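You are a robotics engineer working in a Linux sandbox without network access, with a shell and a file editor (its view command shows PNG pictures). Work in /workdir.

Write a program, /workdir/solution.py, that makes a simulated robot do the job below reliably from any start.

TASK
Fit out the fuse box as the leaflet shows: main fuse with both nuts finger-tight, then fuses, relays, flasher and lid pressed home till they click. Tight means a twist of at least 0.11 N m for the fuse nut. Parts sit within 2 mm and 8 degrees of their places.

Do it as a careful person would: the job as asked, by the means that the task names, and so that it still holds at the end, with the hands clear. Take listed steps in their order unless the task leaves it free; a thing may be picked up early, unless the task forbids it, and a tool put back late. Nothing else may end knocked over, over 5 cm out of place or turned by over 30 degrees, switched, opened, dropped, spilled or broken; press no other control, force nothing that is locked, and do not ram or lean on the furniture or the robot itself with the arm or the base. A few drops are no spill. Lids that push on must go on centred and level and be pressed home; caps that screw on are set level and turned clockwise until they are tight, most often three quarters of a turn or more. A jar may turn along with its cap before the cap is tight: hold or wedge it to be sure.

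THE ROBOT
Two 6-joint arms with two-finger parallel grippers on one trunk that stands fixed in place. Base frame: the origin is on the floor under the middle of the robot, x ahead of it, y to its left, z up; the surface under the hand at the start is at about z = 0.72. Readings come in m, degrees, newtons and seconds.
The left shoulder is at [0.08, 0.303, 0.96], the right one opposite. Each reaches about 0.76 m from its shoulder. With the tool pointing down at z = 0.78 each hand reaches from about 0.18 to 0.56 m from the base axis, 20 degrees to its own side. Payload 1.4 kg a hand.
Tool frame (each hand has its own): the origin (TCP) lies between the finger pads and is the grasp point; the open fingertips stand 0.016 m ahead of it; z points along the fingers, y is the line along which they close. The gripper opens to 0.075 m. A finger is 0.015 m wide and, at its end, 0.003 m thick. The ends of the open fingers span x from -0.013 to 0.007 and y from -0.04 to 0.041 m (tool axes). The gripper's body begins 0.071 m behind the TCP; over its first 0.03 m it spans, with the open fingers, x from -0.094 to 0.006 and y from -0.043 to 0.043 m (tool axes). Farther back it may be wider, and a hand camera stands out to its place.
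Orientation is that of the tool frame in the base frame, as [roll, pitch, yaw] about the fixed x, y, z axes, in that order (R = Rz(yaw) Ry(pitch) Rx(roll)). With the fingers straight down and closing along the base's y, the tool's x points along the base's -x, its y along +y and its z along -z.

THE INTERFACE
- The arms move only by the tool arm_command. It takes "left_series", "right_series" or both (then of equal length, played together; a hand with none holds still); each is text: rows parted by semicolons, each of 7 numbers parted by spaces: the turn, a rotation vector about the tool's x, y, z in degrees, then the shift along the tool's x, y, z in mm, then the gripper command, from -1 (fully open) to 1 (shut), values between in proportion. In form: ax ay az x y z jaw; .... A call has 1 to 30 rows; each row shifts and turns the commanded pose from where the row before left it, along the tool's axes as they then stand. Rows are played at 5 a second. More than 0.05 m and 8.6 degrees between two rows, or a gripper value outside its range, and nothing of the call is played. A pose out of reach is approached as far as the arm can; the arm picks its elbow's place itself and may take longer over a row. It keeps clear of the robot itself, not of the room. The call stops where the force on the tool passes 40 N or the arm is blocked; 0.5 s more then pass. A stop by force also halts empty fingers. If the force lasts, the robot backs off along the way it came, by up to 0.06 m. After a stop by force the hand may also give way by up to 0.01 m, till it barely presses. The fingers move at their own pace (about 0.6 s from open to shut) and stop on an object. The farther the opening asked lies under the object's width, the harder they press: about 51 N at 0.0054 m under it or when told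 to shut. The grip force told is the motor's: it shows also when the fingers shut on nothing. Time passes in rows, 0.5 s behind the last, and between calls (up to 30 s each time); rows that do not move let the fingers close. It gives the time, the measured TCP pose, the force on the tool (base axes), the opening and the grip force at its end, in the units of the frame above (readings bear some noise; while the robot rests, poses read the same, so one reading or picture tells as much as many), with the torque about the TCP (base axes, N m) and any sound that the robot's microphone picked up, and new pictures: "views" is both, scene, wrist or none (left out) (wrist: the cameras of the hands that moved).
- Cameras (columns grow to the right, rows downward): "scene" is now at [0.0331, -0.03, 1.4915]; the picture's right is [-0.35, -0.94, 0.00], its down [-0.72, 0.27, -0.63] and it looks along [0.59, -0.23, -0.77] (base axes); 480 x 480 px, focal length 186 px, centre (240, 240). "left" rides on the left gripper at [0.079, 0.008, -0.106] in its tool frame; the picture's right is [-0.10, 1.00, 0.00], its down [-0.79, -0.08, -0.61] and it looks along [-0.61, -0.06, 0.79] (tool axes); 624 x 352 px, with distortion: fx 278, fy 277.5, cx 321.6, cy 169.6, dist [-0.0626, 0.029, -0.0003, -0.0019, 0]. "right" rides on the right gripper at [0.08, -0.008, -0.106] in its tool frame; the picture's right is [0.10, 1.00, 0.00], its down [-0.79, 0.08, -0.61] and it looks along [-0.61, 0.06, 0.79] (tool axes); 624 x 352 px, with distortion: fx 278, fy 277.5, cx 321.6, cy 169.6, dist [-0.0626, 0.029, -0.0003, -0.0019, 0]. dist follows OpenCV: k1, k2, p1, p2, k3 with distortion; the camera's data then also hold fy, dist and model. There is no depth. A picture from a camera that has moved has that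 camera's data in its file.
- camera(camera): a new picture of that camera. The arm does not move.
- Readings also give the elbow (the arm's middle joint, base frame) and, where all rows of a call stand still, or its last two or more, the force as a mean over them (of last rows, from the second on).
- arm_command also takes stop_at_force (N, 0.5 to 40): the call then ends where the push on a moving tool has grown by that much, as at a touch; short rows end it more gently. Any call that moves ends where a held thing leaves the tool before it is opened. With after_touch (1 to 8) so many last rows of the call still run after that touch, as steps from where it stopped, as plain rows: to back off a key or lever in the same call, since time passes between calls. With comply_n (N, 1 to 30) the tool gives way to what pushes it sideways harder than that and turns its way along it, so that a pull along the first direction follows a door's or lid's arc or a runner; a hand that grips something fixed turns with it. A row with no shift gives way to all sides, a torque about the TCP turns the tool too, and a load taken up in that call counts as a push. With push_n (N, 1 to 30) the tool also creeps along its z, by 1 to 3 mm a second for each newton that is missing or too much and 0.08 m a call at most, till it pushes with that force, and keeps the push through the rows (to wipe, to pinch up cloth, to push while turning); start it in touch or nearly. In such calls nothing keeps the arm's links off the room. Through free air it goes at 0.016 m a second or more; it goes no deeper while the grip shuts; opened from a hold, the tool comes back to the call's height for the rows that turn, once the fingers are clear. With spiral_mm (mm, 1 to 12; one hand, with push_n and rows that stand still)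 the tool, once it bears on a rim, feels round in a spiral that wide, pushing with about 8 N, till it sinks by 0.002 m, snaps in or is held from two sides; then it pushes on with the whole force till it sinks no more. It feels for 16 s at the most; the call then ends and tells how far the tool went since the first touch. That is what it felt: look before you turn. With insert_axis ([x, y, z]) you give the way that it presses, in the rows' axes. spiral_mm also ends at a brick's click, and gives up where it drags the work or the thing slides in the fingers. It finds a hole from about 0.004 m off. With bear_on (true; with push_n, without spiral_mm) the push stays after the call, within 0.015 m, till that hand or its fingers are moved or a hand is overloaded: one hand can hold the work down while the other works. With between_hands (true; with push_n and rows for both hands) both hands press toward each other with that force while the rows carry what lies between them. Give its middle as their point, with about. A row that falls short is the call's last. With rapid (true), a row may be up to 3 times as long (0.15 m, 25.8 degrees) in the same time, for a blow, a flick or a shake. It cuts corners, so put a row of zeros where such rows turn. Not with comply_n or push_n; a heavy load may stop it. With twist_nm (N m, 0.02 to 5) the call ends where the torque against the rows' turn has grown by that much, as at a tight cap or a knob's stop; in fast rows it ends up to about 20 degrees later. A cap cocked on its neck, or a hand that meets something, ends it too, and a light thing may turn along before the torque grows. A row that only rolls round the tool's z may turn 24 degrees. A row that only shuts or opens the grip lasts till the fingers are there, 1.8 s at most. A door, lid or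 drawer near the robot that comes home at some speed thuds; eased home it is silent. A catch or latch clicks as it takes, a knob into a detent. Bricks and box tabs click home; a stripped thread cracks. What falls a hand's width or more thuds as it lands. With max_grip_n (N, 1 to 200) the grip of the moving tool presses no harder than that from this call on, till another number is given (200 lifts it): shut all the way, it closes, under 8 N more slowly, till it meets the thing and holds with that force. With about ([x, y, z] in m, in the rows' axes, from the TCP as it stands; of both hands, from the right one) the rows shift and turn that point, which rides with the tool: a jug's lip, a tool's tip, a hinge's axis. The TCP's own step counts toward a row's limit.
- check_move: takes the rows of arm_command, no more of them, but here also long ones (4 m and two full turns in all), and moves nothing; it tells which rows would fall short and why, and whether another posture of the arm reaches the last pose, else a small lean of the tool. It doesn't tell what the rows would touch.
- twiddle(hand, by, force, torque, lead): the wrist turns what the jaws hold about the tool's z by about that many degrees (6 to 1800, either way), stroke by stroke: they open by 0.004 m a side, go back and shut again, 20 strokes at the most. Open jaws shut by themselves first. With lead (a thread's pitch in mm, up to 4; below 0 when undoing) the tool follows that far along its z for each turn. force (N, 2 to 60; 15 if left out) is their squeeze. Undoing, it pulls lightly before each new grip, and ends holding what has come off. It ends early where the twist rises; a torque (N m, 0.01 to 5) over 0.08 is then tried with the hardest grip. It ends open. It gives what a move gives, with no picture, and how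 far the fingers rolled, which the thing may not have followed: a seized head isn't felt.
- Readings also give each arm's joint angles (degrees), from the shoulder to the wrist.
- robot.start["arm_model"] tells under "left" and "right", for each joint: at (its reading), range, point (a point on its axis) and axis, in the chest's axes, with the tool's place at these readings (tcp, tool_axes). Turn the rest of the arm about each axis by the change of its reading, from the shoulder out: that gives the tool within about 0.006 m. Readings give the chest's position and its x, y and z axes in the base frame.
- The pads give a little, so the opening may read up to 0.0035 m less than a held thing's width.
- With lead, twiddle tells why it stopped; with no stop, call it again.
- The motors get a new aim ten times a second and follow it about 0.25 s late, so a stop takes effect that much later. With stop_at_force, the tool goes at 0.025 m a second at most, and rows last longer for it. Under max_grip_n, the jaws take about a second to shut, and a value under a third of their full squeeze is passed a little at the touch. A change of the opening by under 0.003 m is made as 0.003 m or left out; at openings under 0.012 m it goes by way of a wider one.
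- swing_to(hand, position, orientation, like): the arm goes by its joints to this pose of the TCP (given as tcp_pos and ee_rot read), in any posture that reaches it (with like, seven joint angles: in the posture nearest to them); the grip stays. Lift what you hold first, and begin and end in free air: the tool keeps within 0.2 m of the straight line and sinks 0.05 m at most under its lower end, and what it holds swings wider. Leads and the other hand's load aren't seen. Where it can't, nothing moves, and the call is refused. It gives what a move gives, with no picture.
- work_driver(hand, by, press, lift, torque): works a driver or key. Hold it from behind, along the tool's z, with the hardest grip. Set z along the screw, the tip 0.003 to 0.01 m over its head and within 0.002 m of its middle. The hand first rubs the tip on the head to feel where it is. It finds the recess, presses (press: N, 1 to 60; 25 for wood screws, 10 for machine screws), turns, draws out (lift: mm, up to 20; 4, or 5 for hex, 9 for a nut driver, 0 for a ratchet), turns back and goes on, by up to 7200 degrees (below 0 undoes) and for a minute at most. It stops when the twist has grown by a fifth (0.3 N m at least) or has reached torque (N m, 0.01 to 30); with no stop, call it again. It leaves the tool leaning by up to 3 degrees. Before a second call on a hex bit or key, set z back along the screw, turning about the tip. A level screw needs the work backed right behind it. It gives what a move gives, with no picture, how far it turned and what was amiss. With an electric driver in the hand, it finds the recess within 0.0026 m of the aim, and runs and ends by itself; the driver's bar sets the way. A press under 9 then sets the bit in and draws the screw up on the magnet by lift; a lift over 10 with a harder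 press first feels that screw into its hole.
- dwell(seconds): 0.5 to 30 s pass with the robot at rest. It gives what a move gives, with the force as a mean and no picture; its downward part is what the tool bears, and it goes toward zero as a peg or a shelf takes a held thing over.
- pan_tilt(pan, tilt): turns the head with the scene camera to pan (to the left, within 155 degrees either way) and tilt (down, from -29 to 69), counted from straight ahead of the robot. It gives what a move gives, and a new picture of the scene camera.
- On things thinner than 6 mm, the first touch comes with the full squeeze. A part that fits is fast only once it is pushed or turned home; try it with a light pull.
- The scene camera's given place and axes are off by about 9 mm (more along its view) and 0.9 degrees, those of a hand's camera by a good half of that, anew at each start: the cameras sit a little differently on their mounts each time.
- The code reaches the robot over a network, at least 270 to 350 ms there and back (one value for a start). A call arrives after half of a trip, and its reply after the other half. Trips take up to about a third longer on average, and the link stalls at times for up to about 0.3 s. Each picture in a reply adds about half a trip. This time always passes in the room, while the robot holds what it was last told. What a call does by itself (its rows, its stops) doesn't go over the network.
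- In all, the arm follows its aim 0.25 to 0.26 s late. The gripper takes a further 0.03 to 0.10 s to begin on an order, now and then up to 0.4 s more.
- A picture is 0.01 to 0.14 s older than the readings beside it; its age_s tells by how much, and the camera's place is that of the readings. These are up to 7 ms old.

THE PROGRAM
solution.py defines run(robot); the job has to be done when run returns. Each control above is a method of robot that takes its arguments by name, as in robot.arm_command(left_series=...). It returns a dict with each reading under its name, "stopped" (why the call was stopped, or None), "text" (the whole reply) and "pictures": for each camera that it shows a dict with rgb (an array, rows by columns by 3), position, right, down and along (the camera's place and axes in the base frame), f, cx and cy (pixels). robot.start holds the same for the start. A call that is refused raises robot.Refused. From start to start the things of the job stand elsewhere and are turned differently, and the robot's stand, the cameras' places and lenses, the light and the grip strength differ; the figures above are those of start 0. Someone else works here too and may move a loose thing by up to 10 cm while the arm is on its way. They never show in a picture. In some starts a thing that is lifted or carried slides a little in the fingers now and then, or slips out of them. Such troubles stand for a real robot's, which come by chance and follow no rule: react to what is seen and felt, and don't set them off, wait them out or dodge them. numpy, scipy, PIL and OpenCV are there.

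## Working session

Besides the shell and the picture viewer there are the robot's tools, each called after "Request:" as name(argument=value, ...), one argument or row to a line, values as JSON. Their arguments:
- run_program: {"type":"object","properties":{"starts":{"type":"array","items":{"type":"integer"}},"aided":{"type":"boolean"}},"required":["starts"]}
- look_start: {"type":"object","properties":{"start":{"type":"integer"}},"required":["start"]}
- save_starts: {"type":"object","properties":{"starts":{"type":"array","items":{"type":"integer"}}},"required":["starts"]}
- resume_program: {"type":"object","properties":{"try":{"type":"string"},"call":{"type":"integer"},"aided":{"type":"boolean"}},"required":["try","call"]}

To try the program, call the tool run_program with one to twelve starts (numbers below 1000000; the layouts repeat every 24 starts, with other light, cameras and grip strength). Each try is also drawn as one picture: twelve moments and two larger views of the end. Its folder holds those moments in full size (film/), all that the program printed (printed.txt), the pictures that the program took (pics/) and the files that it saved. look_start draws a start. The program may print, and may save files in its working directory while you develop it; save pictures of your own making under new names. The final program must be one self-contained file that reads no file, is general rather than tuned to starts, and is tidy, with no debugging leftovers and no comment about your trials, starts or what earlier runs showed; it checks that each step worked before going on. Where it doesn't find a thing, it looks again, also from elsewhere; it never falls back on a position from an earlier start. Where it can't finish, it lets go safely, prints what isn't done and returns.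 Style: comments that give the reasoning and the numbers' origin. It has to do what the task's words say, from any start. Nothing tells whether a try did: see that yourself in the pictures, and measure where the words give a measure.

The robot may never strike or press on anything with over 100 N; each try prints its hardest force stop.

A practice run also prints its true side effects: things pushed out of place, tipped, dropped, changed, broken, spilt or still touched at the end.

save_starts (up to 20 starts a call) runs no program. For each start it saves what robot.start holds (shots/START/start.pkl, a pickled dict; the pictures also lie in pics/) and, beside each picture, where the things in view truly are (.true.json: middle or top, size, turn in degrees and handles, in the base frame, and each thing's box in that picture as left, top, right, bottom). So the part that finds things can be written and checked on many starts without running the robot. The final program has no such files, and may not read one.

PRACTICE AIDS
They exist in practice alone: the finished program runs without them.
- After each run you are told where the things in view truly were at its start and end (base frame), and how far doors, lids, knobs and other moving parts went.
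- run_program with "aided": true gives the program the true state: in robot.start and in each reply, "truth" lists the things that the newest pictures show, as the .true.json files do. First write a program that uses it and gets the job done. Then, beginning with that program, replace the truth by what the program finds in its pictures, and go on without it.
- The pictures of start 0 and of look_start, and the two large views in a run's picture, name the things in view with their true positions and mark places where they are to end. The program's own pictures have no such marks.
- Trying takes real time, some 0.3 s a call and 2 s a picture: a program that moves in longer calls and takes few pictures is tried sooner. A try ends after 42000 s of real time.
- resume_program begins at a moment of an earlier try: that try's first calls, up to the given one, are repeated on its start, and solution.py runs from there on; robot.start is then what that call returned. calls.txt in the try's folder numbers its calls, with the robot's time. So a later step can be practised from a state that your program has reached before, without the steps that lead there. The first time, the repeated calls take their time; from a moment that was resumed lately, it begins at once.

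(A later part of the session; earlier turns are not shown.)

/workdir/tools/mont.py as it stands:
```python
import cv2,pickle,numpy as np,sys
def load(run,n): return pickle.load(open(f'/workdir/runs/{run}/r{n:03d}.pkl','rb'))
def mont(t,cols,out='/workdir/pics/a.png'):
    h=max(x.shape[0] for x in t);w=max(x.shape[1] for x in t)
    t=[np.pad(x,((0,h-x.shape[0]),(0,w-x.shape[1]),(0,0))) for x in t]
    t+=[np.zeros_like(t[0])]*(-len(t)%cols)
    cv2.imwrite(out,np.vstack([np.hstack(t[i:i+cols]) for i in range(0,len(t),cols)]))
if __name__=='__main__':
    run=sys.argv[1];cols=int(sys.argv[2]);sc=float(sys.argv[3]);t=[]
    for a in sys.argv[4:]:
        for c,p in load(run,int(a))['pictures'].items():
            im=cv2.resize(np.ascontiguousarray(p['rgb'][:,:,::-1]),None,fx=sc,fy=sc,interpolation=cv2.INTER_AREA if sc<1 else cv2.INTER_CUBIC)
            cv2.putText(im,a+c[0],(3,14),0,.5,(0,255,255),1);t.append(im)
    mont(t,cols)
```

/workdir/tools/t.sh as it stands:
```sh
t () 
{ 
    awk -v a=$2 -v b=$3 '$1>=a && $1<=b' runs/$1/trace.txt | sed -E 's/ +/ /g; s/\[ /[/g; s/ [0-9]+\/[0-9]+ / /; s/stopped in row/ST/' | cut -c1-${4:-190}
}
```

```bash
cd /workdir && cat src/s6_find.py; cat src/dbg.py
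```

```text
# ---------------------------------------------------------------- finding the parts

# Large parts first, so that their pins do not pass for small ones; those that look alike compete.
SEARCH_ORDER = (("lid",), ("main", "relay", "flasher"), ("cartridge",), ("blade",), ("nut",))


def local_peaks(values, radius, least):
    """The rows and columns of the local maxima, highest first."""
    top = cv2.dilate(values, np.ones((2 * radius + 1,) * 2))
    places = np.argwhere((values == top) & (values > least))
    return places[np.argsort(-values[tuple(places.T)])]


def is_black(T, views):
    """Whether the top of a relay-sized thing is black (0.6 of the bench's brightness or less) or grey (0.9 or more)."""
    top = T[:3, 3] + grid(*[np.arange(-8, 9, 2) * MM] * 2, 12 * MM)
    return bool(np.median([view.colour(view.project(top), "shade") for view in views]) < -0.14)


class Finder(Room):
    def paint(self, view, wanted=None):
        """Works out the colours of a picture.  Known things that share a part's colour count as unseen."""
        def clear_of(T, *bodies):
            return view.outside([apply(T, fill(cuboid(body.corners.min(0), body.corners.max(0)), 0.05)) for body in bodies], 1)

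        lid = self.parts[-1]
        view.free = view.free * clear_of(np.eye(4), PLATE) * (1 - clear_of(self.box, BENCH))
        if self.leaflet is not None:
            view.free = view.free * clear_of(self.leaflet, LEAFLET)
        case, block = clear_of(self.box, CASE, *BOLTS, *POSTS), clear_of(self.box, BLOCK)
        bench = 1 - clear_of(self.box, brick((-280, -500, -29), (190, 300, -28), None))
        classify(view, bench * view.free * case * block > 0, clear_of(self.box, FLANGES) == 0)
        haze = 1 if lid.T is None or lid is wanted else clear_of(lid.T, lid.kind.shape.solids[1])
        for colour, seen in ("dark", case * block), ("neutral", case * haze), ("black", case), ("warm", block):
            view.colours[colour][seen == 0] = 128

    def level(self, points):
        """Height of whatever lies under the points, loose things aside."""
        flat, height = apply(inv(self.box), points)[..., :2], np.full(np.shape(points)[:-1], self.bench)
        for body in FLANGES, *BOLTS, CASE, BLOCK:
            low, high = body.corners.min(0), body.corners.max(0)
            height[((flat > low[:2]) & (flat < high[:2])).all(-1)] = self.box[2, 3] + high[2]
        return height

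    def rested(self, kind, T):
        """The poses T, raised or lowered until the part bears on what is under it."""
        points = kind.shape.edges[0, ::3] @ T[:, :3, :3].transpose(0, 2, 1)
        heights = (self.level(T[:, None, :3, 3] + 0.85 * points) - points[..., 2]).max(1)
        return poses(np.c_[T[:, :2, 3], heights], T[:, :3, :3])

    def unhidden(self, view, point, without=()):
        """A mask of the pixels in which no known thing stands between the camera and `point`."""
        bodies = []
        for S, half in self.solids([self.parts[-1], *without]):        # the lid is clear
            here, eye = apply(inv(S), [point, view.centre])
            k = (np.abs(here) - half).argmax()        # the face that parts the body from the point
            if 0 < abs(here[k]) - half[k] < 0.08 and eye[k] * np.sign(here[k]) < half[k] and half.max() < 0.15:
                bodies.append(apply(S, fill(cuboid(-half, half), 0.05)))
        return view.outside(bodies, 1)

    def showing(self, views, point, size, count=3):
        """The views that show a thing of this size at `point` best: whole, near and steep."""
        spots, ranked, clear = cuboid((-size, -size, 0), (size, size, size / 2))[None], [], []
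        for view in views:
            ray, share = view.centre - point, view.sample(view.project(point + 1.3 * spots), view.free).mean()
            if ray @ view.T[:3, 2] < 0 and share > 0.6:
                ranked.append((ray @ ray / ray[2] / share ** 4, view))
        for rank, view in sorted(ranked, key=lambda item: item[0])[:2 * count]:
            mask = self.unhidden(view, point)
            share = view.sample(view.project(point + 0.6 * spots), mask).mean()
            if share > 0.3:
                clear.append((rank / share ** 4, view, mask))
        clear.sort(key=lambda item: item[0])
        return [view.masked(mask) for rank, view, mask in clear[:count] if rank < 2.5 * clear[0][0]]

    def find_leaflet(self, views):
        """The leaflet's foot is a long white strip."""
        for view in views:
            self.paint(view)
        cell = 2 * MM
        xs, ys = np.arange(0.1, 0.34, cell), np.arange(-0.4, 0.5, cell)
        paper = evidence(views, apply(self.box, grid(xs, ys, -BOX_HEIGHT)), "neutral")

        def draw(yaw):
            x, y, _ = np.moveaxis(apply(turn(z=-yaw), grid(np.arange(-30, 31) * cell, np.arange(-125, 126) * cell)), -1, 0)
            return np.where((x > 0) & (np.abs(y) < 0.21), 1, -1).astype(np.float32) * (np.abs(x) < 0.016) * (np.abs(y) < 0.245)

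        _, yaw, row, column = best_matches(paper, draw, np.arange(-10, 10.1, 0.5) * DEG)[0]
        self.leaflet = self.box @ shift(xs[row], ys[column], -BOX_HEIGHT) @ turn(z=yaw) @ LEAFLET_LEAN

    def fit_resting(self, kind, up, point, views):
        """The pose near `point` at which a part that lies with `up` upward best explains the views."""
        score = functools.partial(agreement, kind.shape, views=views)
        x, y, yaw = combinations(point[0] + np.array([-3, 3]) * MM, point[1] + np.array([-3, 3]) * MM, np.arange(0, 360, 15) * DEG)
        T = kind.resting(up, x, y, yaw, self.level(point))
        if kind.name == "flasher":        # it may have rolled
            T = np.concatenate([T @ turn(z=roll * DEG) for roll in (0, 45, 90, 135)])
        T = evolve(score, T, np.array([2, 2, 0, 0, 0, 8]) * U6)
        around = self.level(point + cuboid((-1, -1, 0), (1, 1, 0)) * kind.shape.high.max() * 1.3)
        level = self.sharpen(kind, T, views, [2, 2, 0.1, 0.1, 0.1, 8])
        if kind.name == "lid" or np.ptp(around) < 1 * MM:
            return level
        T = evolve(score, T[None], np.array([3, 3, 0, 14, 14, 8]) * U6, 7, mend=functools.partial(self.rested, kind))
        leaning = self.sharpen(kind, T, views, [2, 2, 0.7, 5, 5, 8])
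        return leaning if leaning[0] > level[0] - 0.03 else level

    def sharpen(self, kind, T, views, spread):
        """Draws the pose onto the edges; returns how well it then fits, and the pose."""
        sharp, _ = fit_edges(kind.shape, T, views, spread * U6, reach=6 if kind.name == "lid" else 3)
        before, after = overlap(kind.shape, T, views), overlap(kind.shape, sharp, views)
        return (after, sharp) if after > before - 0.12 else (before, T)

    def candidates(self, kind, views, ground, any_face):
        """Scores, poses and views of the likeliest parts of a kind that lie on the points `ground`."""
        points = ground + (0, 0, kind.resting(kind.ups[0], 0, 0, 0.0, 0)[2, 3] + 1 * MM)
        plane = evidence(views, points, kind.colour)
        if kind.name == "lid":        # its dark handle lies in the middle of a haze
            plane = np.minimum(plane, 3 * cv2.blur(evidence(views, points, "haze"), (45, 45)))
        width = np.prod(kind.half) ** (1 / 3) / np.linalg.norm(points[1, 0] - points[0, 0])
        blobs = cv2.GaussianBlur(plane.clip(0), (0, 0), 0.6 * width) - cv2.GaussianBlur(plane.clip(0), (0, 0), 1.5 * width)
        peaks = [point for point in points[tuple(local_peaks(blobs, int(1.5 * width), 0.08).T)] if point[0] > 0.18 and not self.occupied(point)]
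        options = []
        for point in peaks[:9 if kind.colour in ("neutral", "dark") else 5]:
            seen = self.showing(views, point, kind.half.max())
            if seen:
                fits = [self.fit_resting(kind, kind.ups[0], point, seen)]
                if 0.2 < fits[0][0] < 0.6 and kind.colour not in ("neutral", "dark") or any_face:
                    fits += [(score - 0.1, T) for up in kind.ups[1:] for score, T in [self.fit_resting(kind, up, point, seen)]]
                options.append((*max(fits, key=lambda fit: fit[0]), seen))
        return [option for option in options if self.possible(kind, option[1])]

    def possible(self, kind, T):
        """Whether a part can lie there: on the bench, which begins at x = 0.17.  Black things may pass
        for the lid's handle, but then the lid would be inside a fixture."""
        points = apply(shift(z=6 * MM) @ T, kind.shape.edges[0]).astype(np.float32)
        return T[0, 3] > 0.18 and (kind.name != "lid" or clearances(np.eye(4)[None], points, 0 * points[:, 0], self.solids(self.parts))[0] > -5 * MM)

    def occupied(self, point):
        bodies = [bounds(body, part.T) for part in self.parts if part.T is not None for body in part.kind.shape.solids]
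        return any(np.all(np.abs(apply(inv(S), point)) < half + 3 * MM) for S, half in bodies + [bounds(post, self.box) for post in POSTS])

    def detect(self, views, least, any_face=False):
        """Places those parts that are missing and that the views show with a score over `least`."""
        for view in views:
            self.paint(view)
        ground = apply(self.box, grid(np.arange(-0.32, 0.32, 2 * MM), np.arange(-0.56, 0.52, 2 * MM)))
        ground[..., 2] = self.level(ground)
        for names in SEARCH_ORDER:
            missing = [part for part in self.parts if part.T is None and part.kind.name in names]
            options = [(*option, kind) for kind in dict.fromkeys(part.kind for part in missing) for option in self.candidates(kind, views, ground, any_face)]
            for score, T, seen, kind in sorted(options, key=lambda option: -option[0]):
                part = next((part for part in missing if part.T is None and part.kind is kind and part.black in (None, is_black(T, seen))), None)
                if score > 0.15: log('cand', kind.colour, kind.name, '%.2f' % score, apply(inv(self.box), T[:3, 3]) / MM, part is not None and not self.occupied(T[:3, 3]))  #DBG
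                if part is not None and score > least and not self.occupied(T[:3, 3]):
                    part.T = read_print(kind, T, views, self.bodies(self.parts[-1:]))
                    part.score = score  #DBG
            if missing and "lid" in names:
                for view in views:
                    self.paint(view)

    def survey(self, step=0.0):
        """Views of the whole bench around the box; `step` shifts them."""
        places = [(x, y) for x in (-0.22, -0.11, 0.0, 0.1, 0.19) for y in (0.27, 0.1, -0.07, -0.24, -0.41)] + [(-0.08, 0.44), (0.1, 0.44)]
        return self.pictures([(apply(self.box, (x - step / 2, y + step, -BOX_HEIGHT)), -UP) for x, y in places], 0.26)

    def close_looks(self, parts):
        """Near views of parts; of those with print on their head, from both ends."""
        return self.pictures([(part.T[:3, 3], unit(-UP + side * part.T[:3, 2] * (1, 1, 0))) for part in parts
                              if part.kind.name != "lid" for side in ((0.8, -0.8) if part.kind.name in PRINTED else (0,))], 0.17)

    def confirm(self, views, any_face):
        """Takes near views of all that might be a missing part, and places those that hold up."""
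        for _ in range(2):
            missing = [part for part in self.parts if part.T is None]
            self.detect(views, 0.15, any_face)
            guessed = [part for part in missing if part.T is not None]
            if guessed:
                views += self.close_looks(guessed)
                for part in guessed:
                    part.T = None
                self.detect(views, 0.33, any_face)
            if not guessed or all(part.T is not None for part in missing):
                break

    def search(self, wanted, near=None):
        """Finds the wanted parts: first around the point `near`, then all over the bench."""
        if near is not None:
            spots = near * (1, 1, 0) + self.bench * UP + np.array([(-0.05, 0, 0), (0.05, 0.04, 0), (0.05, -0.04, 0)])
            self.confirm(self.pictures([(spot, -UP) for spot in spots], 0.24), True)
        for step in (0.0, 0.08, -0.05):
            if any(part.T is None for part in wanted):
                views = self.survey(step)
                if self.leaflet is None:
                    self.find_leaflet(views)
                for part in self.parts:        # one may have been moved, or taken for another
                    part.T = part.T if part.fitted else None
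                self.confirm(views, near is not None or step != 0)
        for part in wanted: log('FOUND', part.name, *(() if part.T is None else ('%.2f' % part.score, part.T[:3, 3], part.T[2, :3])))  #DBG

    def search_again(self, part):
        near, part.T = None if part.T is None else part.T[:3, 3], None
        self.search([part], near)

    def locate(self, part, view, read=True):
        """Corrects a lying part's pose by a near view.  Returns False if that shows it is not there."""
        kind, turning = part.kind, 3 if part.kind.name == "flasher" else 7        # a round thing looks alike from all sides
        self.paint(view, part)
        view = view.masked(self.unhidden(view, part.T[:3, 3], [part]))
        area, right, wrong = coverage(kind.shape, part.T[None], [view])[:, 0, 0]
        if right + wrong < 0.35 * area:
            log('locate', part.name, 'hidden'); shot(view, [(kind.shape, part.T)], 'hidden')  #DBG
            return True
        T = evolve(functools.partial(agreement, kind.shape, views=[view]), part.T[None], np.array([2.5, 2.5, 0.5, 0, 0, turning]) * U6)
        score, T = self.sharpen(kind, T, [view], [2, 2, 0.7, 0.5, 0.5, turning])
        T = slide(T, part.T, view, np.array([2, 2, 0.7]))
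        log('locate', part.name, '%.2f' % score, (T - part.T)[:3, 3] / MM, rotvec(T[:3, :3] @ part.T[:3, :3].T) / DEG); shot(view, [(kind.shape, T)], 'loc %.2f' % score)  #DBG
        if score > 0.25:
            part.T = read_print(kind, T, [view], self.bodies([part, self.parts[-1]])) if read else T
        return score > 0.25

    def trace_held(self, kind, T, views, sideways, depth):
        """The pose of a held part as the last view has it.  It is sought within 6 mm along the tool's x, and
        `sideways` mm along its y; `depth` tells how likely it is to be off along z, compared with x."""
        view, bare = views[-1], [copy.copy(view) for view in views]
        fingers = [(Solid(corners / MM, None), hand.tool()) for hand in self.hands for corners in finger_solids(hand.opening + 1.5 * MM)]
        for other in bare:
            other.T, other.free = view.T, view.outside([])
        self.paint(view)
        view = view.masked(view.outside([apply(S, body.corners) for body, S in fingers], 2))
        steps = grid(np.arange(-6, 6.1, 0.25), np.linspace(-sideways, sideways, int(6 * sideways) + 1)).reshape(-1, 3)
        options = poses(T[:3, 3] + steps @ view.tool[:3, :3].T * MM, T[:3, :3])
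        score = match_edges(kind.opaque, T, bare, fingers, options[:, :3, 3] - T[:3, 3]) - 0.08 * np.log(1 + (steps ** 2).sum(1))
        if kind.colour not in ("neutral", "dark"):
            area, right, wrong = coverage(kind.shape, options, [view])[:, 0]
            score += 6 * (right - wrong) / area
        seen = slide(options[score.argmax()], T, view, np.array([1, min(sideways / 3, 1), depth]), view.tool[:3, :3])
        log('held', view.hand.side, '%.2f' % score.max(), (seen - T)[:3, 3] @ view.tool[:3, :3] / MM); shot(bare[-1], [(kind.opaque, seen)], 'hand'); keep_held(view, kind, T, self)  #DBG
        return seen

    def in_hand(self, hand, T):
        """Goes to the pose T, and sees whether the held part has slid.  A picture from a little to the
        side tells its edges from those of the things behind it."""
        aside = T @ poses(cuboid((5, 5, 0), (-5, -5, 0)) * MM, np.eye(3))
        self.travel(hand, hand.solve(aside[np.nan_to_num(hand.postures(aside, STRETCHED)[:, 2]).argmax()]))
        kind, first = hand.load.kind, self.look(hand)
        hand.go(T)
        view = self.look(hand)
        hand.check_load()
        seen = self.trace_held(kind, view.tool @ hand.grip, [first, view], 0.7, 0.6)
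        hand.grip = inv(view.tool) @ (read_print(kind, seen, [view]) if kind.name == "flasher" else seen)
        hand.grip[1, 3] = np.clip(hand.grip[1, 3], -0.7 * MM, 0.7 * MM)        # the fingers centre it

    def box_in(self, view):
        """The box's pose as a picture has it, or else as the last one had it."""
        hand, covers = view.hand, [(part.kind, part.T) for part in self.parts if part.fitted]
        if hand.load is not None:
            covers.append((hand.load.kind, view.tool @ hand.grip))
        box = sight_box(view, self.box, [apply(inv(self.box) @ T, body.corners) for kind, T in covers
                                         for body in kind.shape.solids[:1 if kind.name == "lid" else None]])     # the lid is clear
        log('box', *(() if box is None else (view.marks[0], between(self.box, box) / U6)))  #DBG
        hand.box = hand.box if box is None else box
        return hand.box
import pickle as _pk, os as _os, time as _time, sys as _sys  #DBG
np.set_printoptions(precision=2, suppress=True, linewidth=220)  #DBG
_D = dict(n=0, calls=0, f=None, t=None, t0=_time.time(), on=_os.path.exists('.link'), sim=0)  #DBG
def log(*a):  #DBG
    if not _D['on']: return print(*a) if _os.environ.get('V') else None  #DBG
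    if _D['f'] is None: _D['f'] = open('log.txt', 'w')  #DBG
    print('[%d %d %.0f]' % (_D['calls'], _D['n'], _D['sim']), *a, file=_D['f'], flush=True)  #DBG
def trace(h, r):  #DBG
    if not _D['on']: return  #DBG
    if _D['t'] is None: _D['t'] = open('trace.txt', 'w')  #DBG
    _D['calls'] += 1; _D['sim'] = r['time']; _D['truth'] = r.get('truth')  #DBG
    extra = [l for l in r['text'].splitlines() if not l.startswith(('left_', 'right_', 'time', 'chest', 'head')) and 'joints allow' not in l]  #DBG
    print(_D['calls'], r['time'], '%.0f/%.0f' % (_time.time() - _D['t0'], _time.process_time()), _sys._getframe(2).f_code.co_name, h.side[0], 'tip', apply(h.tool(), (0, 0, TIP)) / MM, 'q', h.q / DEG, 'F', h.force, 'M', h.moment, 'op', h.opening, h.grip_force, r['stopped'] or '', *extra, file=_D['t'], flush=True)  #DBG
    if _time.time() - _D['t0'] > _D.get('limit', 1e9): raise _Stop()  #DBG
class _Stop(Exception): pass  #DBG
def keep_view(v):  #DBG
    if not _D['on']: return  #DBG
    _D['n'] += 1; v.n = _D['n']; d = dict(v.__dict__); d['side'] = d.pop('hand').side if 'hand' in d else 'scene'  #DBG
    d['rgb'] = cv2.imencode('.png', v.rgb)[1]; d['free'] = cv2.imencode('.png', v.free)[1]; d['truth'] = _D.get('truth')  #DBG
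    _os.makedirs('v', exist_ok=True); _pk.dump(d, open('v/%04d.pkl' % _D['n'], 'wb'))  #DBG
def load_view(run, n):  #DBG
    v = View.__new__(View); v.__dict__ = _pk.load(open('%s/v/%04d.pkl' % (run, n), 'rb'))  #DBG
    v.rgb = cv2.imdecode(v.rgb, -1); v.free = cv2.imdecode(v.free, -1); return v  #DBG
def draw(v, shapes, centre=None, size=60, zoom=4, text=''):  #DBG
    c = v.project(shapes[0][1][:3, 3] if centre is None else centre)  #DBG
    im = cv2.warpAffine(v.rgb[:, :, ::-1], np.array([[zoom, 0, zoom * (size / 2 - c[0])], [0, zoom, zoom * (size / 2 - c[1])]]), (int(size * zoom),) * 2, flags=cv2.INTER_CUBIC)  #DBG
    im = np.ascontiguousarray(np.clip(im * float(np.clip(150 / (np.percentile(im, 80) + 1), 1, 2.2)), 0, 255).astype(np.uint8))  #DBG
    for k, (shape, T) in enumerate(shapes):  #DBG
        for p in (v.project(apply(T, visible_edges(shape, T, v, ())[0])) - c + size / 2) * zoom:  #DBG
            cv2.circle(im, tuple(int(x) for x in np.clip(p, -1e4, 1e4) * 8), 6, [(255, 255, 0), (255, 0, 255), (0, 255, 0)][k % 3], -1, cv2.LINE_AA, 3)  #DBG
    cv2.putText(im, text, (3, 13), 0, .42, (0, 255, 255), 1); return im  #DBG
class _P(_pk.Pickler):  #DBG
    def persistent_id(self, o):  #DBG
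        if o is _D.get('robot', 0): return 'robot'  #DBG
        if isinstance(o, type) and globals().get(o.__name__) is o and o.__module__ == View.__module__: return 'c' + o.__name__  #DBG
        if isinstance(o, Kind): return 'k' + [k for k, v in KINDS.items() if v is o][0]  #DBG
        if isinstance(o, np.ndarray) and o.ndim > 1 and o.shape[:2] == (352, 624): return 'none'  #DBG
class _U(_pk.Unpickler):  #DBG
    def persistent_load(self, p): return _D.get('robot') if p == 'robot' else None if p == 'none' else KINDS[p[1:]] if p[0] == 'k' else globals()[p[1:]]  #DBG
def checkpoint(obj, name):  #DBG
    if not _D['on']: return  #DBG
    _D['robot'] = obj.robot; _os.makedirs('cp', exist_ok=True); log('checkpoint', name)  #DBG
    _P(open('cp/%09.1f_%s.pkl' % (_D['sim'], name.replace(' ', '_')), 'wb')).dump(obj)  #DBG
def restore(robot, path=None):  #DBG
    import glob; _D['robot'] = robot  #DBG
    if path is None:  #DBG
        c = glob.glob('/workdir/runs/*_start%s/cp/*.pkl' % _os.getcwd().split('start')[-1])  #DBG
        path = min(sorted(c)[::-1], key=lambda f: round(abs(float(f.split('/')[-1].split('_')[0]) - robot.start['time']), 1))  #DBG
    log('restore', path, robot and robot.start['time']); obj = _U(open(path, 'rb')).load()  #DBG
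    for h in obj.hands if robot else (): q = h.q; h.read(robot.start); log('drift', (h.q - q) / DEG)  #DBG
    return obj  #DBG
_S = []  #DBG
def shot(v, shapes, text='', centre=None, size=None):  #DBG
    if not _D['on']: return  #DBG
    if size is None: size = float(np.clip(2.6 * 278 * (shapes[0][0].high - shapes[0][0].low).max() / np.linalg.norm(shapes[0][1][:3, 3] - v.centre), 60, 400))  #DBG
    _os.makedirs('s', exist_ok=True); _S.append(0)  #DBG
    cv2.imwrite('s/%04d.jpg' % len(_S), cv2.resize(draw(v, shapes, centre, size, 240.01 / size, '%d%s %s' % (v.n, v.hand.side[0], text)), (240, 240)))  #DBG
def keep_held(v, kind, T, r):  #DBG
    if not _D['on']: return  #DBG
    _os.makedirs('h', exist_ok=True); _pk.dump(([k for k, x in KINDS.items() if x is kind][0], T, [(h.tool(), h.opening, h.load is not None) for h in r.hands]), open('h/%04d.pkl' % v.n, 'wb'))  #DBG
```

```bash
cd /workdir && cat src/s5_room.py; cat src/s3k_kinds.py
```

```text
# ---------------------------------------------------------------- moving about the bench

PLATE = brick((-100, -520, 820), (150, 520, 905), None)      # the part of the robot that carries the arms
GUARD = brick((-100, -520, 795), (178, 520, 930), None)      # the controller stops a hand that enters this


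def bounds(body, T):
    """A body at the pose T as an obstacle: the pose of its middle and its half size."""
    low, high = body.corners.min(0), body.corners.max(0)
    return T @ pose((low + high) / 2), (high - low) / 2


def clearances(T, points, radii, solids):
    """For each of the poses T, the least room between the points that ride on it and the solids."""
    room = np.full(len(T), 0.05, np.float32)
    world = points @ T[:, :3, :3].transpose(0, 2, 1).astype(np.float32) + T[:, None, :3, 3].astype(np.float32)
    low, high = world.min((0, 1)) - 0.1, world.max((0, 1)) + 0.1
    for S, half in solids:
        extent = np.abs(S[:3, :3]) @ half
        if (S[:3, 3] + extent < low).any() or (S[:3, 3] - extent > high).any():
            continue
        outside = np.abs((world - S[:3, 3].astype(np.float32)) @ S[:3, :3].astype(np.float32)) - half.astype(np.float32)
        inside = np.minimum(np.maximum(np.maximum(outside[..., 0], outside[..., 1]), outside[..., 2]), 0)
        np.maximum(outside, 0, out=outside)
        room = np.minimum(room, (np.sqrt(np.einsum("npd,npd->np", outside, outside)) + inside - radii).min(1))
    return room


class Room:
    """What is known of the bench, and the moves that keep clear of it."""

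    def __init__(self, robot):
        self.robot = robot
        self.hands = [Hand(robot, "left"), Hand(robot, "right")]
        self.bench = 0.72           # as the task gives it, until the pictures tell it better
        self.box = self.leaflet = None
        self.parts = parts_list()

    def nearest_first(self, point):
        return sorted(self.hands, key=lambda hand: np.linalg.norm(hand.shoulder - point))

    def other(self, hand):
        return self.hands[hand is self.hands[0]]

    def bodies(self, without=()):
        """The known things, each as a convex body and its pose."""
        if self.leaflet is None:        # until the bench is known, keep high and in front
            bodies = [(brick((235, -400, -30), (500, 600, 300), None), self.box), (brick((-600, -900, -30), (600, 900, 35), None), self.box)]
        else:                           # another leaflet stands left of ours
            bodies = [(body, self.box) for body in [CASE, FLANGES, BLOCK, NEIGHBOUR] + BOLTS + POSTS]
            bodies += [(LEAFLET, self.leaflet), (LEAFLET, self.leaflet @ shift(0.0, 0.74))]
        bodies += [(body, self.box) for body in WALLS]
        held = [hand.load for hand in self.hands]
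        bodies += [(body, part.T) for part in self.parts if part.T is not None and part not in [*without, *held] for body in part.kind.shape.solids]
        return bodies + [(GUARD, np.eye(4))]

    def solids(self, without=()):
        return [bounds(body, T) for body, T in self.bodies(without)]

    def room(self, hand, T, opening=None, without=(), floor=True):
        """Clearance of the gripper, and of what it holds, at each of the poses T."""
        points, radii = gripper_points(round(hand.opening if opening is None else opening, 3))
        if hand.load is not None and hand.load not in without:
            skin = apply(hand.grip, hand.load.kind.shape.edges[0, ::3]).astype(np.float32)
            points, radii = np.vstack([points, skin]), np.r_[radii, np.zeros(len(skin), np.float32)]
        T = np.reshape(T, (-1, 4, 4))
        room = clearances(T, points, radii, self.solids(without))
        if floor:
            room = np.minimum(room, (T[:, 2, :3] @ points.T + T[:, 2, 3:] - radii).min(1) - self.bench)
        return room

    def first_clear(self, hand, T, cost, needed, elbow=BENT, **options):
        """The postures for the poses T that are in reach and clear of things, cheapest first."""
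        q = hand.postures(T, elbow)
        fine = np.flatnonzero(~np.isnan(q[:, 0]))
        fine = fine[np.argsort(cost(q)[fine])]
        for first in range(0, len(fine), 16):
            some = fine[first:first + 16]
            yield from q[some[self.room(hand, T[some], **options) > needed]]

    def route(self, hand, goal, start=None):
        """A joint path to the posture `goal` that keeps 20 mm from everything where it can."""
        start = hand.q if start is None else start
        ends = hand.tool([start, goal])
        needed = min(20 * MM, self.room(hand, ends).min()) - 2 * MM
        best = None
        for rise in (0.0, 0.03, 0.06, 0.1, 0.15):
            stops = [start]
            for T in ends:
                up = max(0.0, ends[:, 2, 3].min() + rise - T[2, 3])
                for inward in (0.0, 0.4, 1.0):       # a stretched arm can rise only by drawing in
                    q = hand.postures(pose(up * (UP - inward * unit((T[:3, 3] - hand.shoulder) * (1, 1, 0)))) @ T, STRETCHED, DEG)
                    if up > 0 and not np.isnan(q[0]):
                        stops.append(q)
                        break
            path = [q for a, b in zip(stops, stops[1:] + [goal]) for q in hand.arc(b, a)]
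            halves = [(a + b) / 2 for a, b in zip([start] + path, path)]
            room = self.room(hand, hand.tool(path + halves)).min()
            if best is None or room > best[0]:
                best = room, path
            if room > needed:
                break
        if best[0] < min(needed, 4 * MM):
            raise Trouble("no clear way for the %s arm" % hand.side)
        return best[1]

    def travel(self, hand, goal, alone=True):
        if alone:
            self.park(self.other(hand))
        path = [hand.q.copy()] + self.route(hand, goal)
        try:
            hand.follow(path[1:])
        except Trouble:        # something is in the way: back off from it
            reached = int(np.linalg.norm(path - hand.q, axis=1).argmin())
            hand.follow(path[reached::-1][:4], learn=False)
            raise
        hand.rebase()

    def park(self, hand):
        """Out to the side, where the hand is in the way of neither the other one nor the head."""
        side = np.sign(hand.shoulder[1])
        goal = hand.solve(pose((0.25, side * 0.36, self.bench + 0.23), attitudes(-side * 15 * DEG)))
        if np.abs(goal - hand.q).max() > 4 * DEG:
            hand.follow(hand.arc(goal) if self.box is None else self.route(hand, goal))

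    def view_poses(self, hand, target, distance, lean, roll, side=0.0, off=20 * DEG):
        """Tool poses that show `target` from `distance`, `off` away from the fingers' direction."""
        R = attitudes(heading(target - hand.shoulder), lean, roll, side)
        sight = R @ [-np.sin(off), 0, np.cos(off)]
        return poses(target - sight * distance[:, None] - R @ hand.eye[:3, 3], R), sight

    def view_posture(self, hand, target, near, needed=25 * MM, way=-UP):
        """A posture that shows `target` from about the distance `near`, looking along `way`; or None."""
        distance, lean, roll, side = combinations(near * np.array([1, 1.15, 1.3, 1.5, 1.8]), np.arange(-30, 56, 5) * DEG,
                                                  np.arange(-90, 91, 30) * DEG, np.array([-15, 0, 15]) * DEG)
        T, sight = self.view_poses(hand, target, distance, lean, roll, side)
        cost = np.log(distance / np.clip(sight @ way, 0.05, 1) ** 2) + 0.05 * np.abs(roll) + 0.2 * np.abs(side)
        return next(self.first_clear(hand, T, lambda q: cost + 0.1 * np.abs(q[:, 5] - hand.q[5]), needed), None)

    def look(self, hand):
        hand.play([hand.command], views="wrist")       # the arm creeps on for a moment after a move
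        return hand.view(hand.reply["pictures"][hand.side])

    def picture(self, hand, posture):
        """A view from a posture.  If the arm stops short, the view is as good for being known."""
        with contextlib.suppress(Trouble):
            self.travel(hand, posture)
        if np.abs(posture - hand.q).max() > 3 * DEG: log('PICTURE short', hand.stop, (posture - hand.q) / DEG)  #DBG
        return self.look(hand)

    def pictures(self, targets, near):
        """Views of points, each given with the way to look along it.  One hand does its share first."""
        views = []
        for hand in sorted(self.hands, key=lambda hand: abs(hand.tool()[1, 3])):
            own = [(point, way) for point, way in targets if self.nearest_first(point)[0] is hand]
            while own:
                point, way = own.pop(int(np.argmin([np.linalg.norm(point - hand.tool()[:3, 3]) for point, _ in own])))
                posture = self.view_posture(hand, point, near, way=way)
                if posture is not None:
                    views.append(self.picture(hand, posture))
        return views

    # -- finding the box, and calibrating the arms on it

    def scene(self, pan=0.0, tilt=55.0):
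        view = View(self.robot.pan_tilt(pan=pan, tilt=tilt)["pictures"]["scene"])
        keep_view(view)  #DBG
        return view

    def sight(self, hand, view):
        """Measures the box's marks in a picture, for the calibration."""
        seen = sight_box(view, self.box, loose=True) if len(hand.sightings) > 3 else None
        if seen is None:
            seen = sight_box(view, search_marks(view, self.box), loose=True)
        if seen is not None:
            view.rgb = view.free = None
            hand.sightings.append(view)
        return seen

    def find_box(self):
        for pan in (0.0, -20.0, 20.0):
            for box in box_candidates(self.scene(pan), self.bench):
                self.box = box
                hand = self.nearest_first(box[:3, 3])[0]
                posture = self.view_posture(hand, box[:3, 3], 0.28, 48 * MM)
                seen = None if posture is None else self.sight(hand, self.picture(hand, posture))
                if seen is not None:
                    self.box = calibrate([hand], box, self.bench)
                    return
                self.park(hand)
        raise Trouble("the fuse box was not found")

    def study_box(self, hand, count=12):
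        """Looks at the box from postures that differ as much as the arm allows."""
        target = self.box[:3, 3]
        distance, lean, roll, side = combinations([0.21, 0.26, 0.31], np.arange(-30, 46, 7.5) * DEG,
                                                  np.arange(-100, 101, 25) * DEG, np.arange(-30, 31, 15) * DEG)
        T, sight = self.view_poses(hand, target, distance, lean, roll, side)
        steep = sight[:, 2] < -0.6
        if not hand.sightings:
            self.sight(hand, self.picture(hand, self.view_posture(hand, target, 0.28, 48 * MM)))
            self.box = calibrate([hand], self.box, self.bench)
        options = np.array(list(self.first_clear(hand, T[steep], lambda q: q[:, 0], 45 * MM)))
        weights = np.array([1, 1, 1, 1, 1, 0.5])
        chosen = [hand.q]
        while len(chosen) < count:
            chosen.append(options[np.linalg.norm((options[:, None] - chosen) * weights, axis=2).min(1).argmax()])
        chosen = chosen[1:]
        while chosen:
            posture = chosen.pop(int(np.argmin([np.linalg.norm(q - hand.q) for q in chosen])))
            if self.sight(hand, self.picture(hand, posture)) is not None and len(hand.sightings) in (2, 4, 7):
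                calibrate([hand], self.box, self.bench)
        self.box = calibrate(self.hands, self.box, self.bench)


# ---------------------------------------------------------------- the parts
# A part's frame has its origin in the middle of its body; when it is fitted, its axes are the box's,
# and its head points up.  Sizes were measured with the hand cameras.

X, Y, Z = np.eye(3)
# The flat of a finger near its tip, in the tool frame.
PAD = np.array([(x, 0, 16 - s) for s in np.arange(0, 26, 0.5) for x in np.arange(6, -7.1 - 1.1 * s, -0.5)]) * MM


class Grip:
    """A way to hold a part: closing along `across` from the side `up`, with the tool leaning by `lean`.

    The fingers reach `depth` under the part's face.  They are centred on it, or else they leave
    `out` of its head free for the other hand.  `G` is the tool's pose in the part's frame.
    """

    def __init__(self, kind, up, across, lean, depth, out=None):
        self.touch = depth > np.ptp(kind.body.corners @ up) - 0.5 * MM      # the fingertips go down to the bench
        if kind.name == "main" and up[2] > 0.5 and abs(across[1]) > 0.5:
            depth = min(depth, 10.5 * MM)                                    # or to the main fuse's tabs
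        self.up, self.lean, self.depth, self.out = up, lean, depth, out
        corners = kind.shape.corners if abs(across[2]) > 0.5 else kind.body.corners
        low, high = (corners @ across).min(), (corners @ across).max()
        self.width = high - low
        R = rot((0, -lean, 0))
        pad = PAD @ R.T
        sunk = depth - pad[:, 2].max()
        touching = pad[pad[:, 2] + sunk > 0, 0]
        along = -touching.mean() if out is None else kind.half[2] - out - touching.max()
        face = pose(up * (kind.body.corners @ up).max() + across * (low + high) / 2, np.array([np.cross(up, across), across, -up]).T)
        self.G = face @ pose((along, 0, sunk), R)


class Kind:
    """A sort of part.

    ups    directions that can point up when it lies, one of each set that looks alike
    depth  how far below its head the fingers hold it when they fit it (mm)
    entry  how far above its seat it first meets the box (mm)
    turns  how many turns about its z fit its seat
    """

    def __init__(self, name, solids, ups, depth, entry, turns=2):
        self.name, self.shape, self.ups = name, Shape(solids, name == "flasher"), np.array(ups, float)
        self.body, self.colour = solids[0], solids[0].colour
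        self.opaque = Shape(solids[:1], False) if name == "lid" else self.shape
        self.half = self.body.corners.max(0)
        self.depth, self.entry = depth * MM, entry * MM
        self.hover = 42 * MM if name == "lid" else self.entry + 12 * MM        # the lid has to clear the relays
        self.foot = self.shape.low * Z
        self.turns = np.array([turn(z=2 * np.pi * k / turns) for k in range(turns)])
        self.flat = name in ("nut", "main", "lid")        # fitted as it lies; the others lie on their side

    def resting(self, up, x, y, yaw, level):
        """Poses on a level surface; `yaw` is the heading of the head, or else of the part's x."""
        ahead = X if abs(up[2]) > 0.5 else Z
        R = Rotation.from_rotvec(np.multiply.outer(yaw, UP)).as_matrix() @ np.array([ahead, np.cross(up, ahead), up])
        corners = self.body.corners if self.name == "blade" else self.shape.corners        # it stands only in a slot
        return poses(np.stack(np.broadcast_arrays(x, y, level - (corners @ up).min()), -1), R)

    def up(self, T):
        """The direction of the part that points up at the pose T."""
        if self.name == "flasher" and abs(T[2, 2]) < 0.7:
            return unit(T[2, :3] * (1, 1, 0))
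        normals = self.body.planes[:, :3]
        return normals[(normals @ T[2, :3]).argmax()].round(6)

    def acrosses(self, up):
        """The directions along which the fingers can close, coming from `up`."""
        if abs(up[2]) < 0.5:
            lines = [Z] if self.name == "nut" else [np.cross(Z, up), Z]
        elif self.name == "nut":
            lines = [rot((0, 0, k * 60 * DEG)) @ Y for k in range(3)]
        else:
            lines = [Y, X]
        return [sign * line for line in lines for sign in (1, -1)]

    def deepest(self, up):
        """How deep the fingers go for a part that lies on the bench."""
        height = np.ptp(self.shape.corners @ up)
        return self.depth if up[2] > 0.5 else height if height < 8 * MM else min(height - 2 * MM, 21 * MM)

    def top_grips(self):
        """Grips for fitting it."""
        return [Grip(self, Z, across, lean * DEG, self.depth) for across in self.acrosses(Z) for lean in (0, 10, 20, 30, 40, 48, -15, -30)]

    def side_grips(self, up):
        """Grips for offering it to the other hand."""
        out = min(self.depth + 2.5 * MM, 1.22 * self.half[2])
        return [Grip(self, up, np.cross(Z, up), lean * DEG, self.deepest(up), out) for lean in (0, -15, -30, 12)]

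    def any_grips(self, up):
        """Grips for moving it."""
        return [Grip(self, up, across, lean * DEG, self.deepest(up) * share)
                for across in self.acrosses(up) for lean in (0, 15, 30, 40, 50, -20, -40) for share in (1.0, 0.7)]


def centred(size, colour, at=(0, 0, 0)):
    return brick(np.array(at) - np.array(size) / 2, np.array(at) + np.array(size) / 2, colour)


def blade(colour):
    pins = [centred((5.2, 0.7, 6.5), "neutral", (x, 0, -9.4)) for x in (-4.65, 4.65)]
    return Kind("blade", [centred((19.1, 5.1, 12.3), colour)] + pins, [Y, X, Z], 7, 6.5)


def cartridge(colour):
    return Kind("cartridge", [centred((12, 14, 22), colour)], [X, Y, Z], 6, 12.5)


def relay(colour):
    pins = [centred((0.8, 6.3, 11), "warm", (8.4, 0, -18))]
    pins += [centred((6.3, 0.8, 11), "warm", (x, y, -18)) for x, y in ((0, 8.4), (0, -8.4), (-8.0, 0))]
    return Kind("relay", [centred((28, 28, 25), colour)] + pins, [-Y, -Z, Z], 11, 11, turns=1)


KINDS = {**{colour + " blade": blade(colour) for colour in ("red", "blue", "yellow", "green", "warm")},
         **{colour + " cartridge": cartridge(colour) for colour in ("pink", "green")},
         **{colour + " relay": relay(colour) for colour in ("neutral", "blue")},
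         "flasher": Kind("flasher", [prism(14, -10, 13, "neutral"), prism(14, -13, -10, "black")]
                         + [centred((6.3, 0.8, 11), "warm", (0, y, -18.5)) for y in (-5, 5)], [Y, -Z, Z], 11, 11),
         "nut": Kind("nut", [prism(7.5, -5, 5, "neutral", 6)], [Z, Y], 10, 14.2, turns=24),
         "main": Kind("main", [centred((18, 26, 12), "neutral")] + [centred((16, 21, 1.5), "warm", (0, y, -5.25)) for y in (-23.5, 23.5)],
                      [Z, -Z, X], 12, 16),
         "lid": Kind("lid", [centred((14.5, 50, 14), "dark"), brick((-71, -98.5, -52), (71, 98.5, -7), None)], [Z], 11.5, 5.5)}


class Part:
    """One part of the job.  `seat` is its pose in the box frame when it is fitted."""

    def __init__(self, name, kind, x, y, z, black=None):
        self.name, self.kind, self.seat = name, KINDS[kind], shift(x * MM, y * MM, z * MM)
        self.black = black      # what tells it from a grey or black part of like shape
        self.T = None           # where it was last seen
        self.turned = 0.0       # how far a nut has been screwed on
        self.fitted = self.done = self.doubted = False


def parts_list():
    """The parts in the order of the leaflet."""
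    blades = [("10 A", "red"), ("15 A", "blue"), ("20 A", "yellow"), ("10 A", "red"),
              ("30 A", "green"), ("15 A", "blue"), ("5 A", "warm"), ("20 A", "yellow")]
    return [Part("main fuse", "main", 0.5, -43, 9.3), Part("left nut", "nut", 0.5, -18, 9.8), Part("right nut", "nut", 0.5, -68, 9.8),
            Part("30 A cartridge", "pink cartridge", 0.6, 74, -1.5), Part("40 A cartridge", "green cartridge", 0.6, 36, -1.5),
            Part("horn relay", "neutral relay", 43.5, 70.1, 12.5, True), Part("fan relay", "blue relay", 43.5, 23.1, 12.5),
            Part("pump relay", "neutral relay", 43.5, -23.9, 12.5, False), Part("flasher", "flasher", 43.5, -70, 13, False),
            *[Part("%s fuse of slot %d" % (rating, k + 1), colour + " blade", -43.4, 70 - 20 * k, 6.15)
              for k, (rating, colour) in enumerate(blades)],
            Part("lid", "lid", 0, 0, 46.5)]
```

```bash
cd /workdir && cat dev/e12.py dev/e14.py dev/e15.py; cut -c1-220 runs/040_start12/log.txt | grep -v "^.*box " | tail -25; tail -5 runs/040_start10/log.txt | cut -c1-200
```

```text
def run(robot):
    s = int(_os.getcwd().split('start')[-1]); r = Fitter(robot); _D['limit'] = 30 * 60
    try:
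        r.prepare()
        for k in {18: [9, 13, 17], 11: [5, 16, 17], 23: [12, 11, 17], 16: [0, 1, 2], 3: [0, 1, 2], 12: [0, 1, 2], 19: [16, 8, 17], 10: [14, 6, 17]}[s % 24]:
            r.persist(r.fit, r.parts[k], 3)
            if k == 17: break
    except _Stop: print('time')

def fresh(robot, name='found'):
    import glob
    s = int(_os.getcwd().split('start')[-1]); r = restore(robot, sorted(glob.glob('/workdir/runs/*_start%d/cp/*_%s.pkl' % (s, name)))[-1])
    for h in r.hands: h.command = h.q.copy()
    for p, n in zip(r.parts, parts_list()): p.seat = n.seat
    return s, r

def run(robot):
    s, r = fresh(robot); _D['limit'] = 9 * 60
    off = Fitter.offset
    def offset(self, h, seat):
        o = off(self, h, seat); tr(h); return o
    Fitter.offset = offset
    try:
        r.persist(r.fit, r.parts[17], 2)
    except _Stop: print('time')
def tr(h):
    h.play([h.command], views='wrist')
    log('truth', [(t['centre'], t['yaw'], t['tilt'], t['foot_top_z']) for t in h.reply['truth'] if 'lid' in t['name']])
[209 55 419] cand neutral nut 0.29 [ 180.69 -340.19  -23.01] False
[209 55 419] cand neutral nut 0.20 [-240.78 -198.89  -23.  ] False
[209 55 419] FOUND lid 0.79 [0.71 0.22 0.77] [0.   0.01 1.  ]
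[209 55 419] PICK lid left [-0. -0.  1.] [1. 0. 0.] 50 0 0.0115 0.0305
[213 56 446] locate lid 0.50 [-0.78 -1.92  0.27] [-2.33 -0.38 -4.21]
[218 56 455] settled 4 [-0.62  0.55  1.6 ]
[219 57 456] locate lid hidden
[235 57 483] settled 16 [ 0.26  0.82 -1.62]
[236 57 485] shut left 0.0133 0.0145
[237 57 487] LAY lid [0.46 0.3  0.77] [-0. -0.  1.]
[242 57 501] settled 1 [ 0.65 -0.37  1.01]
[245 57 507] PICK lid left [0. 0. 1.] [ 0. -1.  0.] 48 0 0.0115 0.0660
[249 58 517] locate lid 0.81 [-5.52  0.44 -0.46] [-0.35 -0.43  0.06]
[250 58 519] settled 0 [0.28 0.76 0.68]
[251 59 520] locate lid 0.83 [-0.94  0.97 -0.68] [ 0.   -0.    6.22]
[254 59 525] settled 3 [ 0.1  -0.55 -0.08]
[255 59 527] shut left 0.0502 0.0500
[261 61 540] held left 3.31 [-0.42 -0.65 -0.51]
[261 61 540] checkpoint above lid
[273 71 562] settled 9 [ 0.93 -1.15  0.91]
[275 72 566] at [-1.77  4.01  4.01] [ 0.28  0.89 -0.09] [-0.49  0.01 -0.31] 
[276 72 567] truth [([0.598, -0.032, 0.777], -110.0, 0, [0.748, 0.807])]
[276 72 567] gauge 1.5 [6.99 0.05 5.06]
[286 79 584] settled 6 [ 0.31 -0.31 -0.13]
[288 80 588] at [-3.96  5.89 10.16] [-2.19 -2.66  0.32] [0.44 0.15 2.1 ] 
[70 23 123] box [0 1 4 5] [-1.03 -1.76 -1.27 -0.08 -0.03 -0.25]
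[70 23 123] at [-0.7  -0.8  -0.34] [-0.03  0.04 -0.75] [-1.63  0.92  6.52] heard: snap
[71 23 125] truth []
[73 24 129] RESULT lid
[73 24 129] checkpoint done lid
```

```bash
cd /workdir && cut -c1-200 runs/040_start12/log.txt | grep -v " box \| cand " | head -25; cat tools/story; cat tools/off.py | head -60
```

```text
[0 0 0] restore /workdir/runs/036_start12/cp/0000498.2_found.pkl 0.0
[0 0 0] drift [ -52.89  -64.59   53.2    51.12  -18.51 -120.56]
[0 0 0] drift [ 29.71  22.22 -25.02  -0.01  -1.99  42.69]
[0 0 0] PICK lid left [-0. -0.  1.] [-1.  0.  0.] 50 0 0.0115 0.0305
[5 1 12] locate lid 0.52 [-2.12 -0.38 -0.49] [-2.05 -1.16 -4.52]
[16 1 31] settled 10 [0.12 0.63 0.27]
[17 2 32] locate lid hidden
[37 2 65] settled 20 [ -6.5   -4.53 -12.17]
[38 2 67] shut left 0.0 0.0145
[39 2 68] TROUBLE the fingers missed the lid 
[39 2 68] checkpoint trouble
[135 32 242] print neutral [ 0.21 -0.04 -0.    0.  ]
[135 32 242] print pink 0.060 0.152
[135 32 242] print green 0.060 0.060
[209 55 419] print flasher -12.0 0.7356064
[209 55 419] print blue [ 0.23 -0.02 -0.   -0.02]
[209 55 419] print neutral [ 0.21 -0.01 -0.    0.01]
[209 55 419] print neutral [ 0.39 -0.03 -0.1  -0.06]
[209 55 419] print green -0.016 0.189
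[209 55 419] print pink 0.092 -0.001
[209 55 419] FOUND lid 0.79 [0.71 0.22 0.77] [0.   0.01 1.  ]
[209 55 419] PICK lid left [-0. -0.  1.] [1. 0. 0.] 50 0 0.0115 0.0305
[213 56 446] locate lid 0.50 [-0.78 -1.92  0.27] [-2.33 -0.38 -4.21]
[218 56 455] settled 4 [-0.62  0.55  1.6 ]
[219 57 456] locate lid hidden
#!/bin/bash
# tools/story RUN [pattern]
for d in /workdir/runs/$1*; do echo "== $(basename $d)"; grep -E "${2:-TROUBLE|RESULT|DRAG|PICK|MEET|checkpoint (found|calib|gath)}" $d/log.txt | sed -E 's/ +/ /g; s/\[ /[/g; s/\.( |\])/\1/g; s/ fuse of slot /#/' | cut -c1-${3:-110}; done
import sys,glob,pickle,re,time;sys.path[:0]=['/workdir/dev','/workdir/tools']
from sol import *
import sol
from mont import mont
def RUN(r): return sorted(glob.glob('/workdir/runs/'+r+('' if 'start' in r else '_*')))[-1]
def state(run,name,k=0): return sol.restore(None,sorted(glob.glob(RUN(run)+'/cp/*%s*.pkl'%name))[k])
def views(r,run,ns):
    V=[]
    for n in ns:
        v=load_view(RUN(run),n)
        if v.side=='scene': continue
        v.hand=r.hands[v.side=='right'];V.append(v)
    return V
def survey_of(run):
    """state after calibration and the first survey's views"""
    if run.startswith('017'):
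        import smos
        V,box,H=smos.survey_views(RUN(run))
        class Rb: start=pickle.load(open(RUN(run)+'/start.pkl','rb'))
        r=Fitter(Rb); r.hands=[H['left'],H['right']]; r.box=box
        for v in V: v.free=v.free.copy()
        return r,V
    L=open(RUN(run)+'/log.txt').read().splitlines(); k=[i for i,l in enumerate(L) if 'checkpoint calibrated' in l][0]
    a=int(L[k].split()[1]); b=int([l for l in L[k:] if ' cand ' in l][0].split()[1])
    r=state(run,'calibrated'); r.parts=parts_list(); return r,views(r,run,range(a+1,b+1))
ALL=['017_start%d'%s for s in (3,7,9,10,11,14,16,18,19,20,23)]+['031_start%d'%s for s in (4,13,15,22)]
def found(run):
    r,V=survey_of(run); r.leaflet,T=pickle.load(open('/workdir/dev/found%s.pkl'%run.split('start')[-1],'rb'))
    for p,t in zip(r.parts,T): p.T=t
    return r,V
```

```bash
cd /workdir && source tools/t.sh; t 040_start12 4 39 170 | awk 'NR<4||NR>11' | head -20; tools/shots 040_start12 1 8 4
```

```text
4 11.1 rebase l tip [706.77 226.25 802.67] q [2. 71.18 40.57 26.86 66.58 -25.13] F [1.1 -0.3 -0.3] M [0.01 0. 0.02] op 0.0306 0.1 
5 12.2 send l tip [706.65 226.26 802.53] q [2. 71.18 40.58 26.89 66.61 -25.13] F [0.49 0.01 -0.11] M [0. 0. -0.04] op 0.0306 0.0 
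6 14.5 send l tip [715.53 216.75 782.84] q [1.7 76.71 35.21 25.62 61.87 -27.49] F [-0.5 -0.2 0.6] M [0.01 -0.03 0.03] op 0.0306 0.0 
15 29.1 send l tip [711.79 217.35 775.24] q [1.66 76.98 35.98 25.49 61.89 -27.4 ] F [-0.8 0.3 0.1] M [0.04 -0.01 -0.03] op 0.0306 0.0 
16 30.8 send l tip [713.61 216.89 777.99] q [1.7 76.97 35.57 25.49 61.91 -27.39] F [0.8 0.7 0.2] M [-0.01 0.01 0.02] op 0.0306 0.0 
17 31.8 send l tip [713.62 217.03 777.99] q [1.69 76.97 35.57 25.49 61.9 -27.39] F [0.37 -0.12 -0.11] M [0.01 -0.06 0. ] op 0.0306 0.1 
18 33.7 send l tip [723.94 213.04 778.81] q [1.98 79.29 31.3 25.61 61.91 -27.49] F [2.9 0.3 0.7] M [-0.02 -0.02 0.01] op 0.0306 0.0 
19 35.4 send l tip [720.8 220.25 774.08] q [1.38 79.09 32.4 25.61 61.91 -27.48] F [-0.4 0.2 0. ] M [0.02 -0.02 0.01] op 0.0306 0.0 
20 37.0 send l tip [716.66 217.19 774.78] q [1.66 78.1 34.09 25.48 61.91 -27.41] F [3. 0.2 0.2] M [0. 0.02 0. ] op 0.0306 0.0 
21 38.6 send l tip [718.21 215.88 777.28] q [1.77 78.1 33.69 25.49 61.92 -27.41] F [2.2 0.7 0.1] M [0.01 0.02 -0.01] op 0.0306 0.0 
22 40.4 send l tip [716.97 215.75 773.4 ] q [1.78 78.45 33.65 25.56 61.91 -27.41] F [-1. 0.6 -0.3] M [0.01 -0.01 -0.01] op 0.0306 0.0 
23 41.9 send l tip [715.08 216.26 770.28] q [1.74 78.48 34.1 25.52 61.91 -27.42] F [0.9 0.4 -0.3] M [0. -0.01 -0.01] op 0.0306 0.1 
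24 43.5 send l tip [719.87 213.74 777.01] q [1.94 78.58 32.88 25.5 61.92 -27.41] F [3.2 -0.8 -0.7] M [0.04 0.03 -0.01] op 0.0306 0.0 
25 45.4 send l tip [714.73 216.78 766.35] q [1.7 78.52 35.11 24.31 61.87 -27.48] F [-1.4 0.4 1.1] M [0.02 -0.02 0.03] op 0.0306 0.1 
26 47.0 send l tip [715.33 214.63 769.45] q [1.87 78.98 33.09 26.21 61.89 -27.47] F [2.4 0.5 -0.8] M [-0.01 -0.01 -0.03] op 0.0306 0.1 
27 48.6 send l tip [713.8 213.9 768.63] q [1.94 78.75 33.67 26.09 61.9 -27.42] F [3.8 0.5 0.5] M [-0.02 0.02 -0.02] op 0.0306 0.1 
28 50.3 send l tip [717.31 213.89 773.57] q [1.93 78.79 32.81 26.13 61.9 -27.4 ] F [2.8 0.5 -0.6] M [-0.01 0. 0. ] op 0.0306 0.1 
29 51.5 send l tip [712.34 214.47 766.27] q [1.89 78.79 33.99 26.09 61.86 -27.42] F [1.9 0.2 0.2] M [0.02 0.07 -0.01] op 0.0306 0.0 
30 53.3 send l tip [718.57 215.29 775.09] q [1.81 78.78 32.59 26.11 61.91 -27.47] F [1.4 0.1 0.5] M [0. 0.04 -0.05] op 0.0306 0.1 
31 54.9 send l tip [717.84 216.37 772.71] q [1.72 78.98 32.59 26.2 61.91 -27.5 ] F [-3.4 0.2 1.3] M [0. -0.04 0. ] op 0.0306 0.0 
9
```

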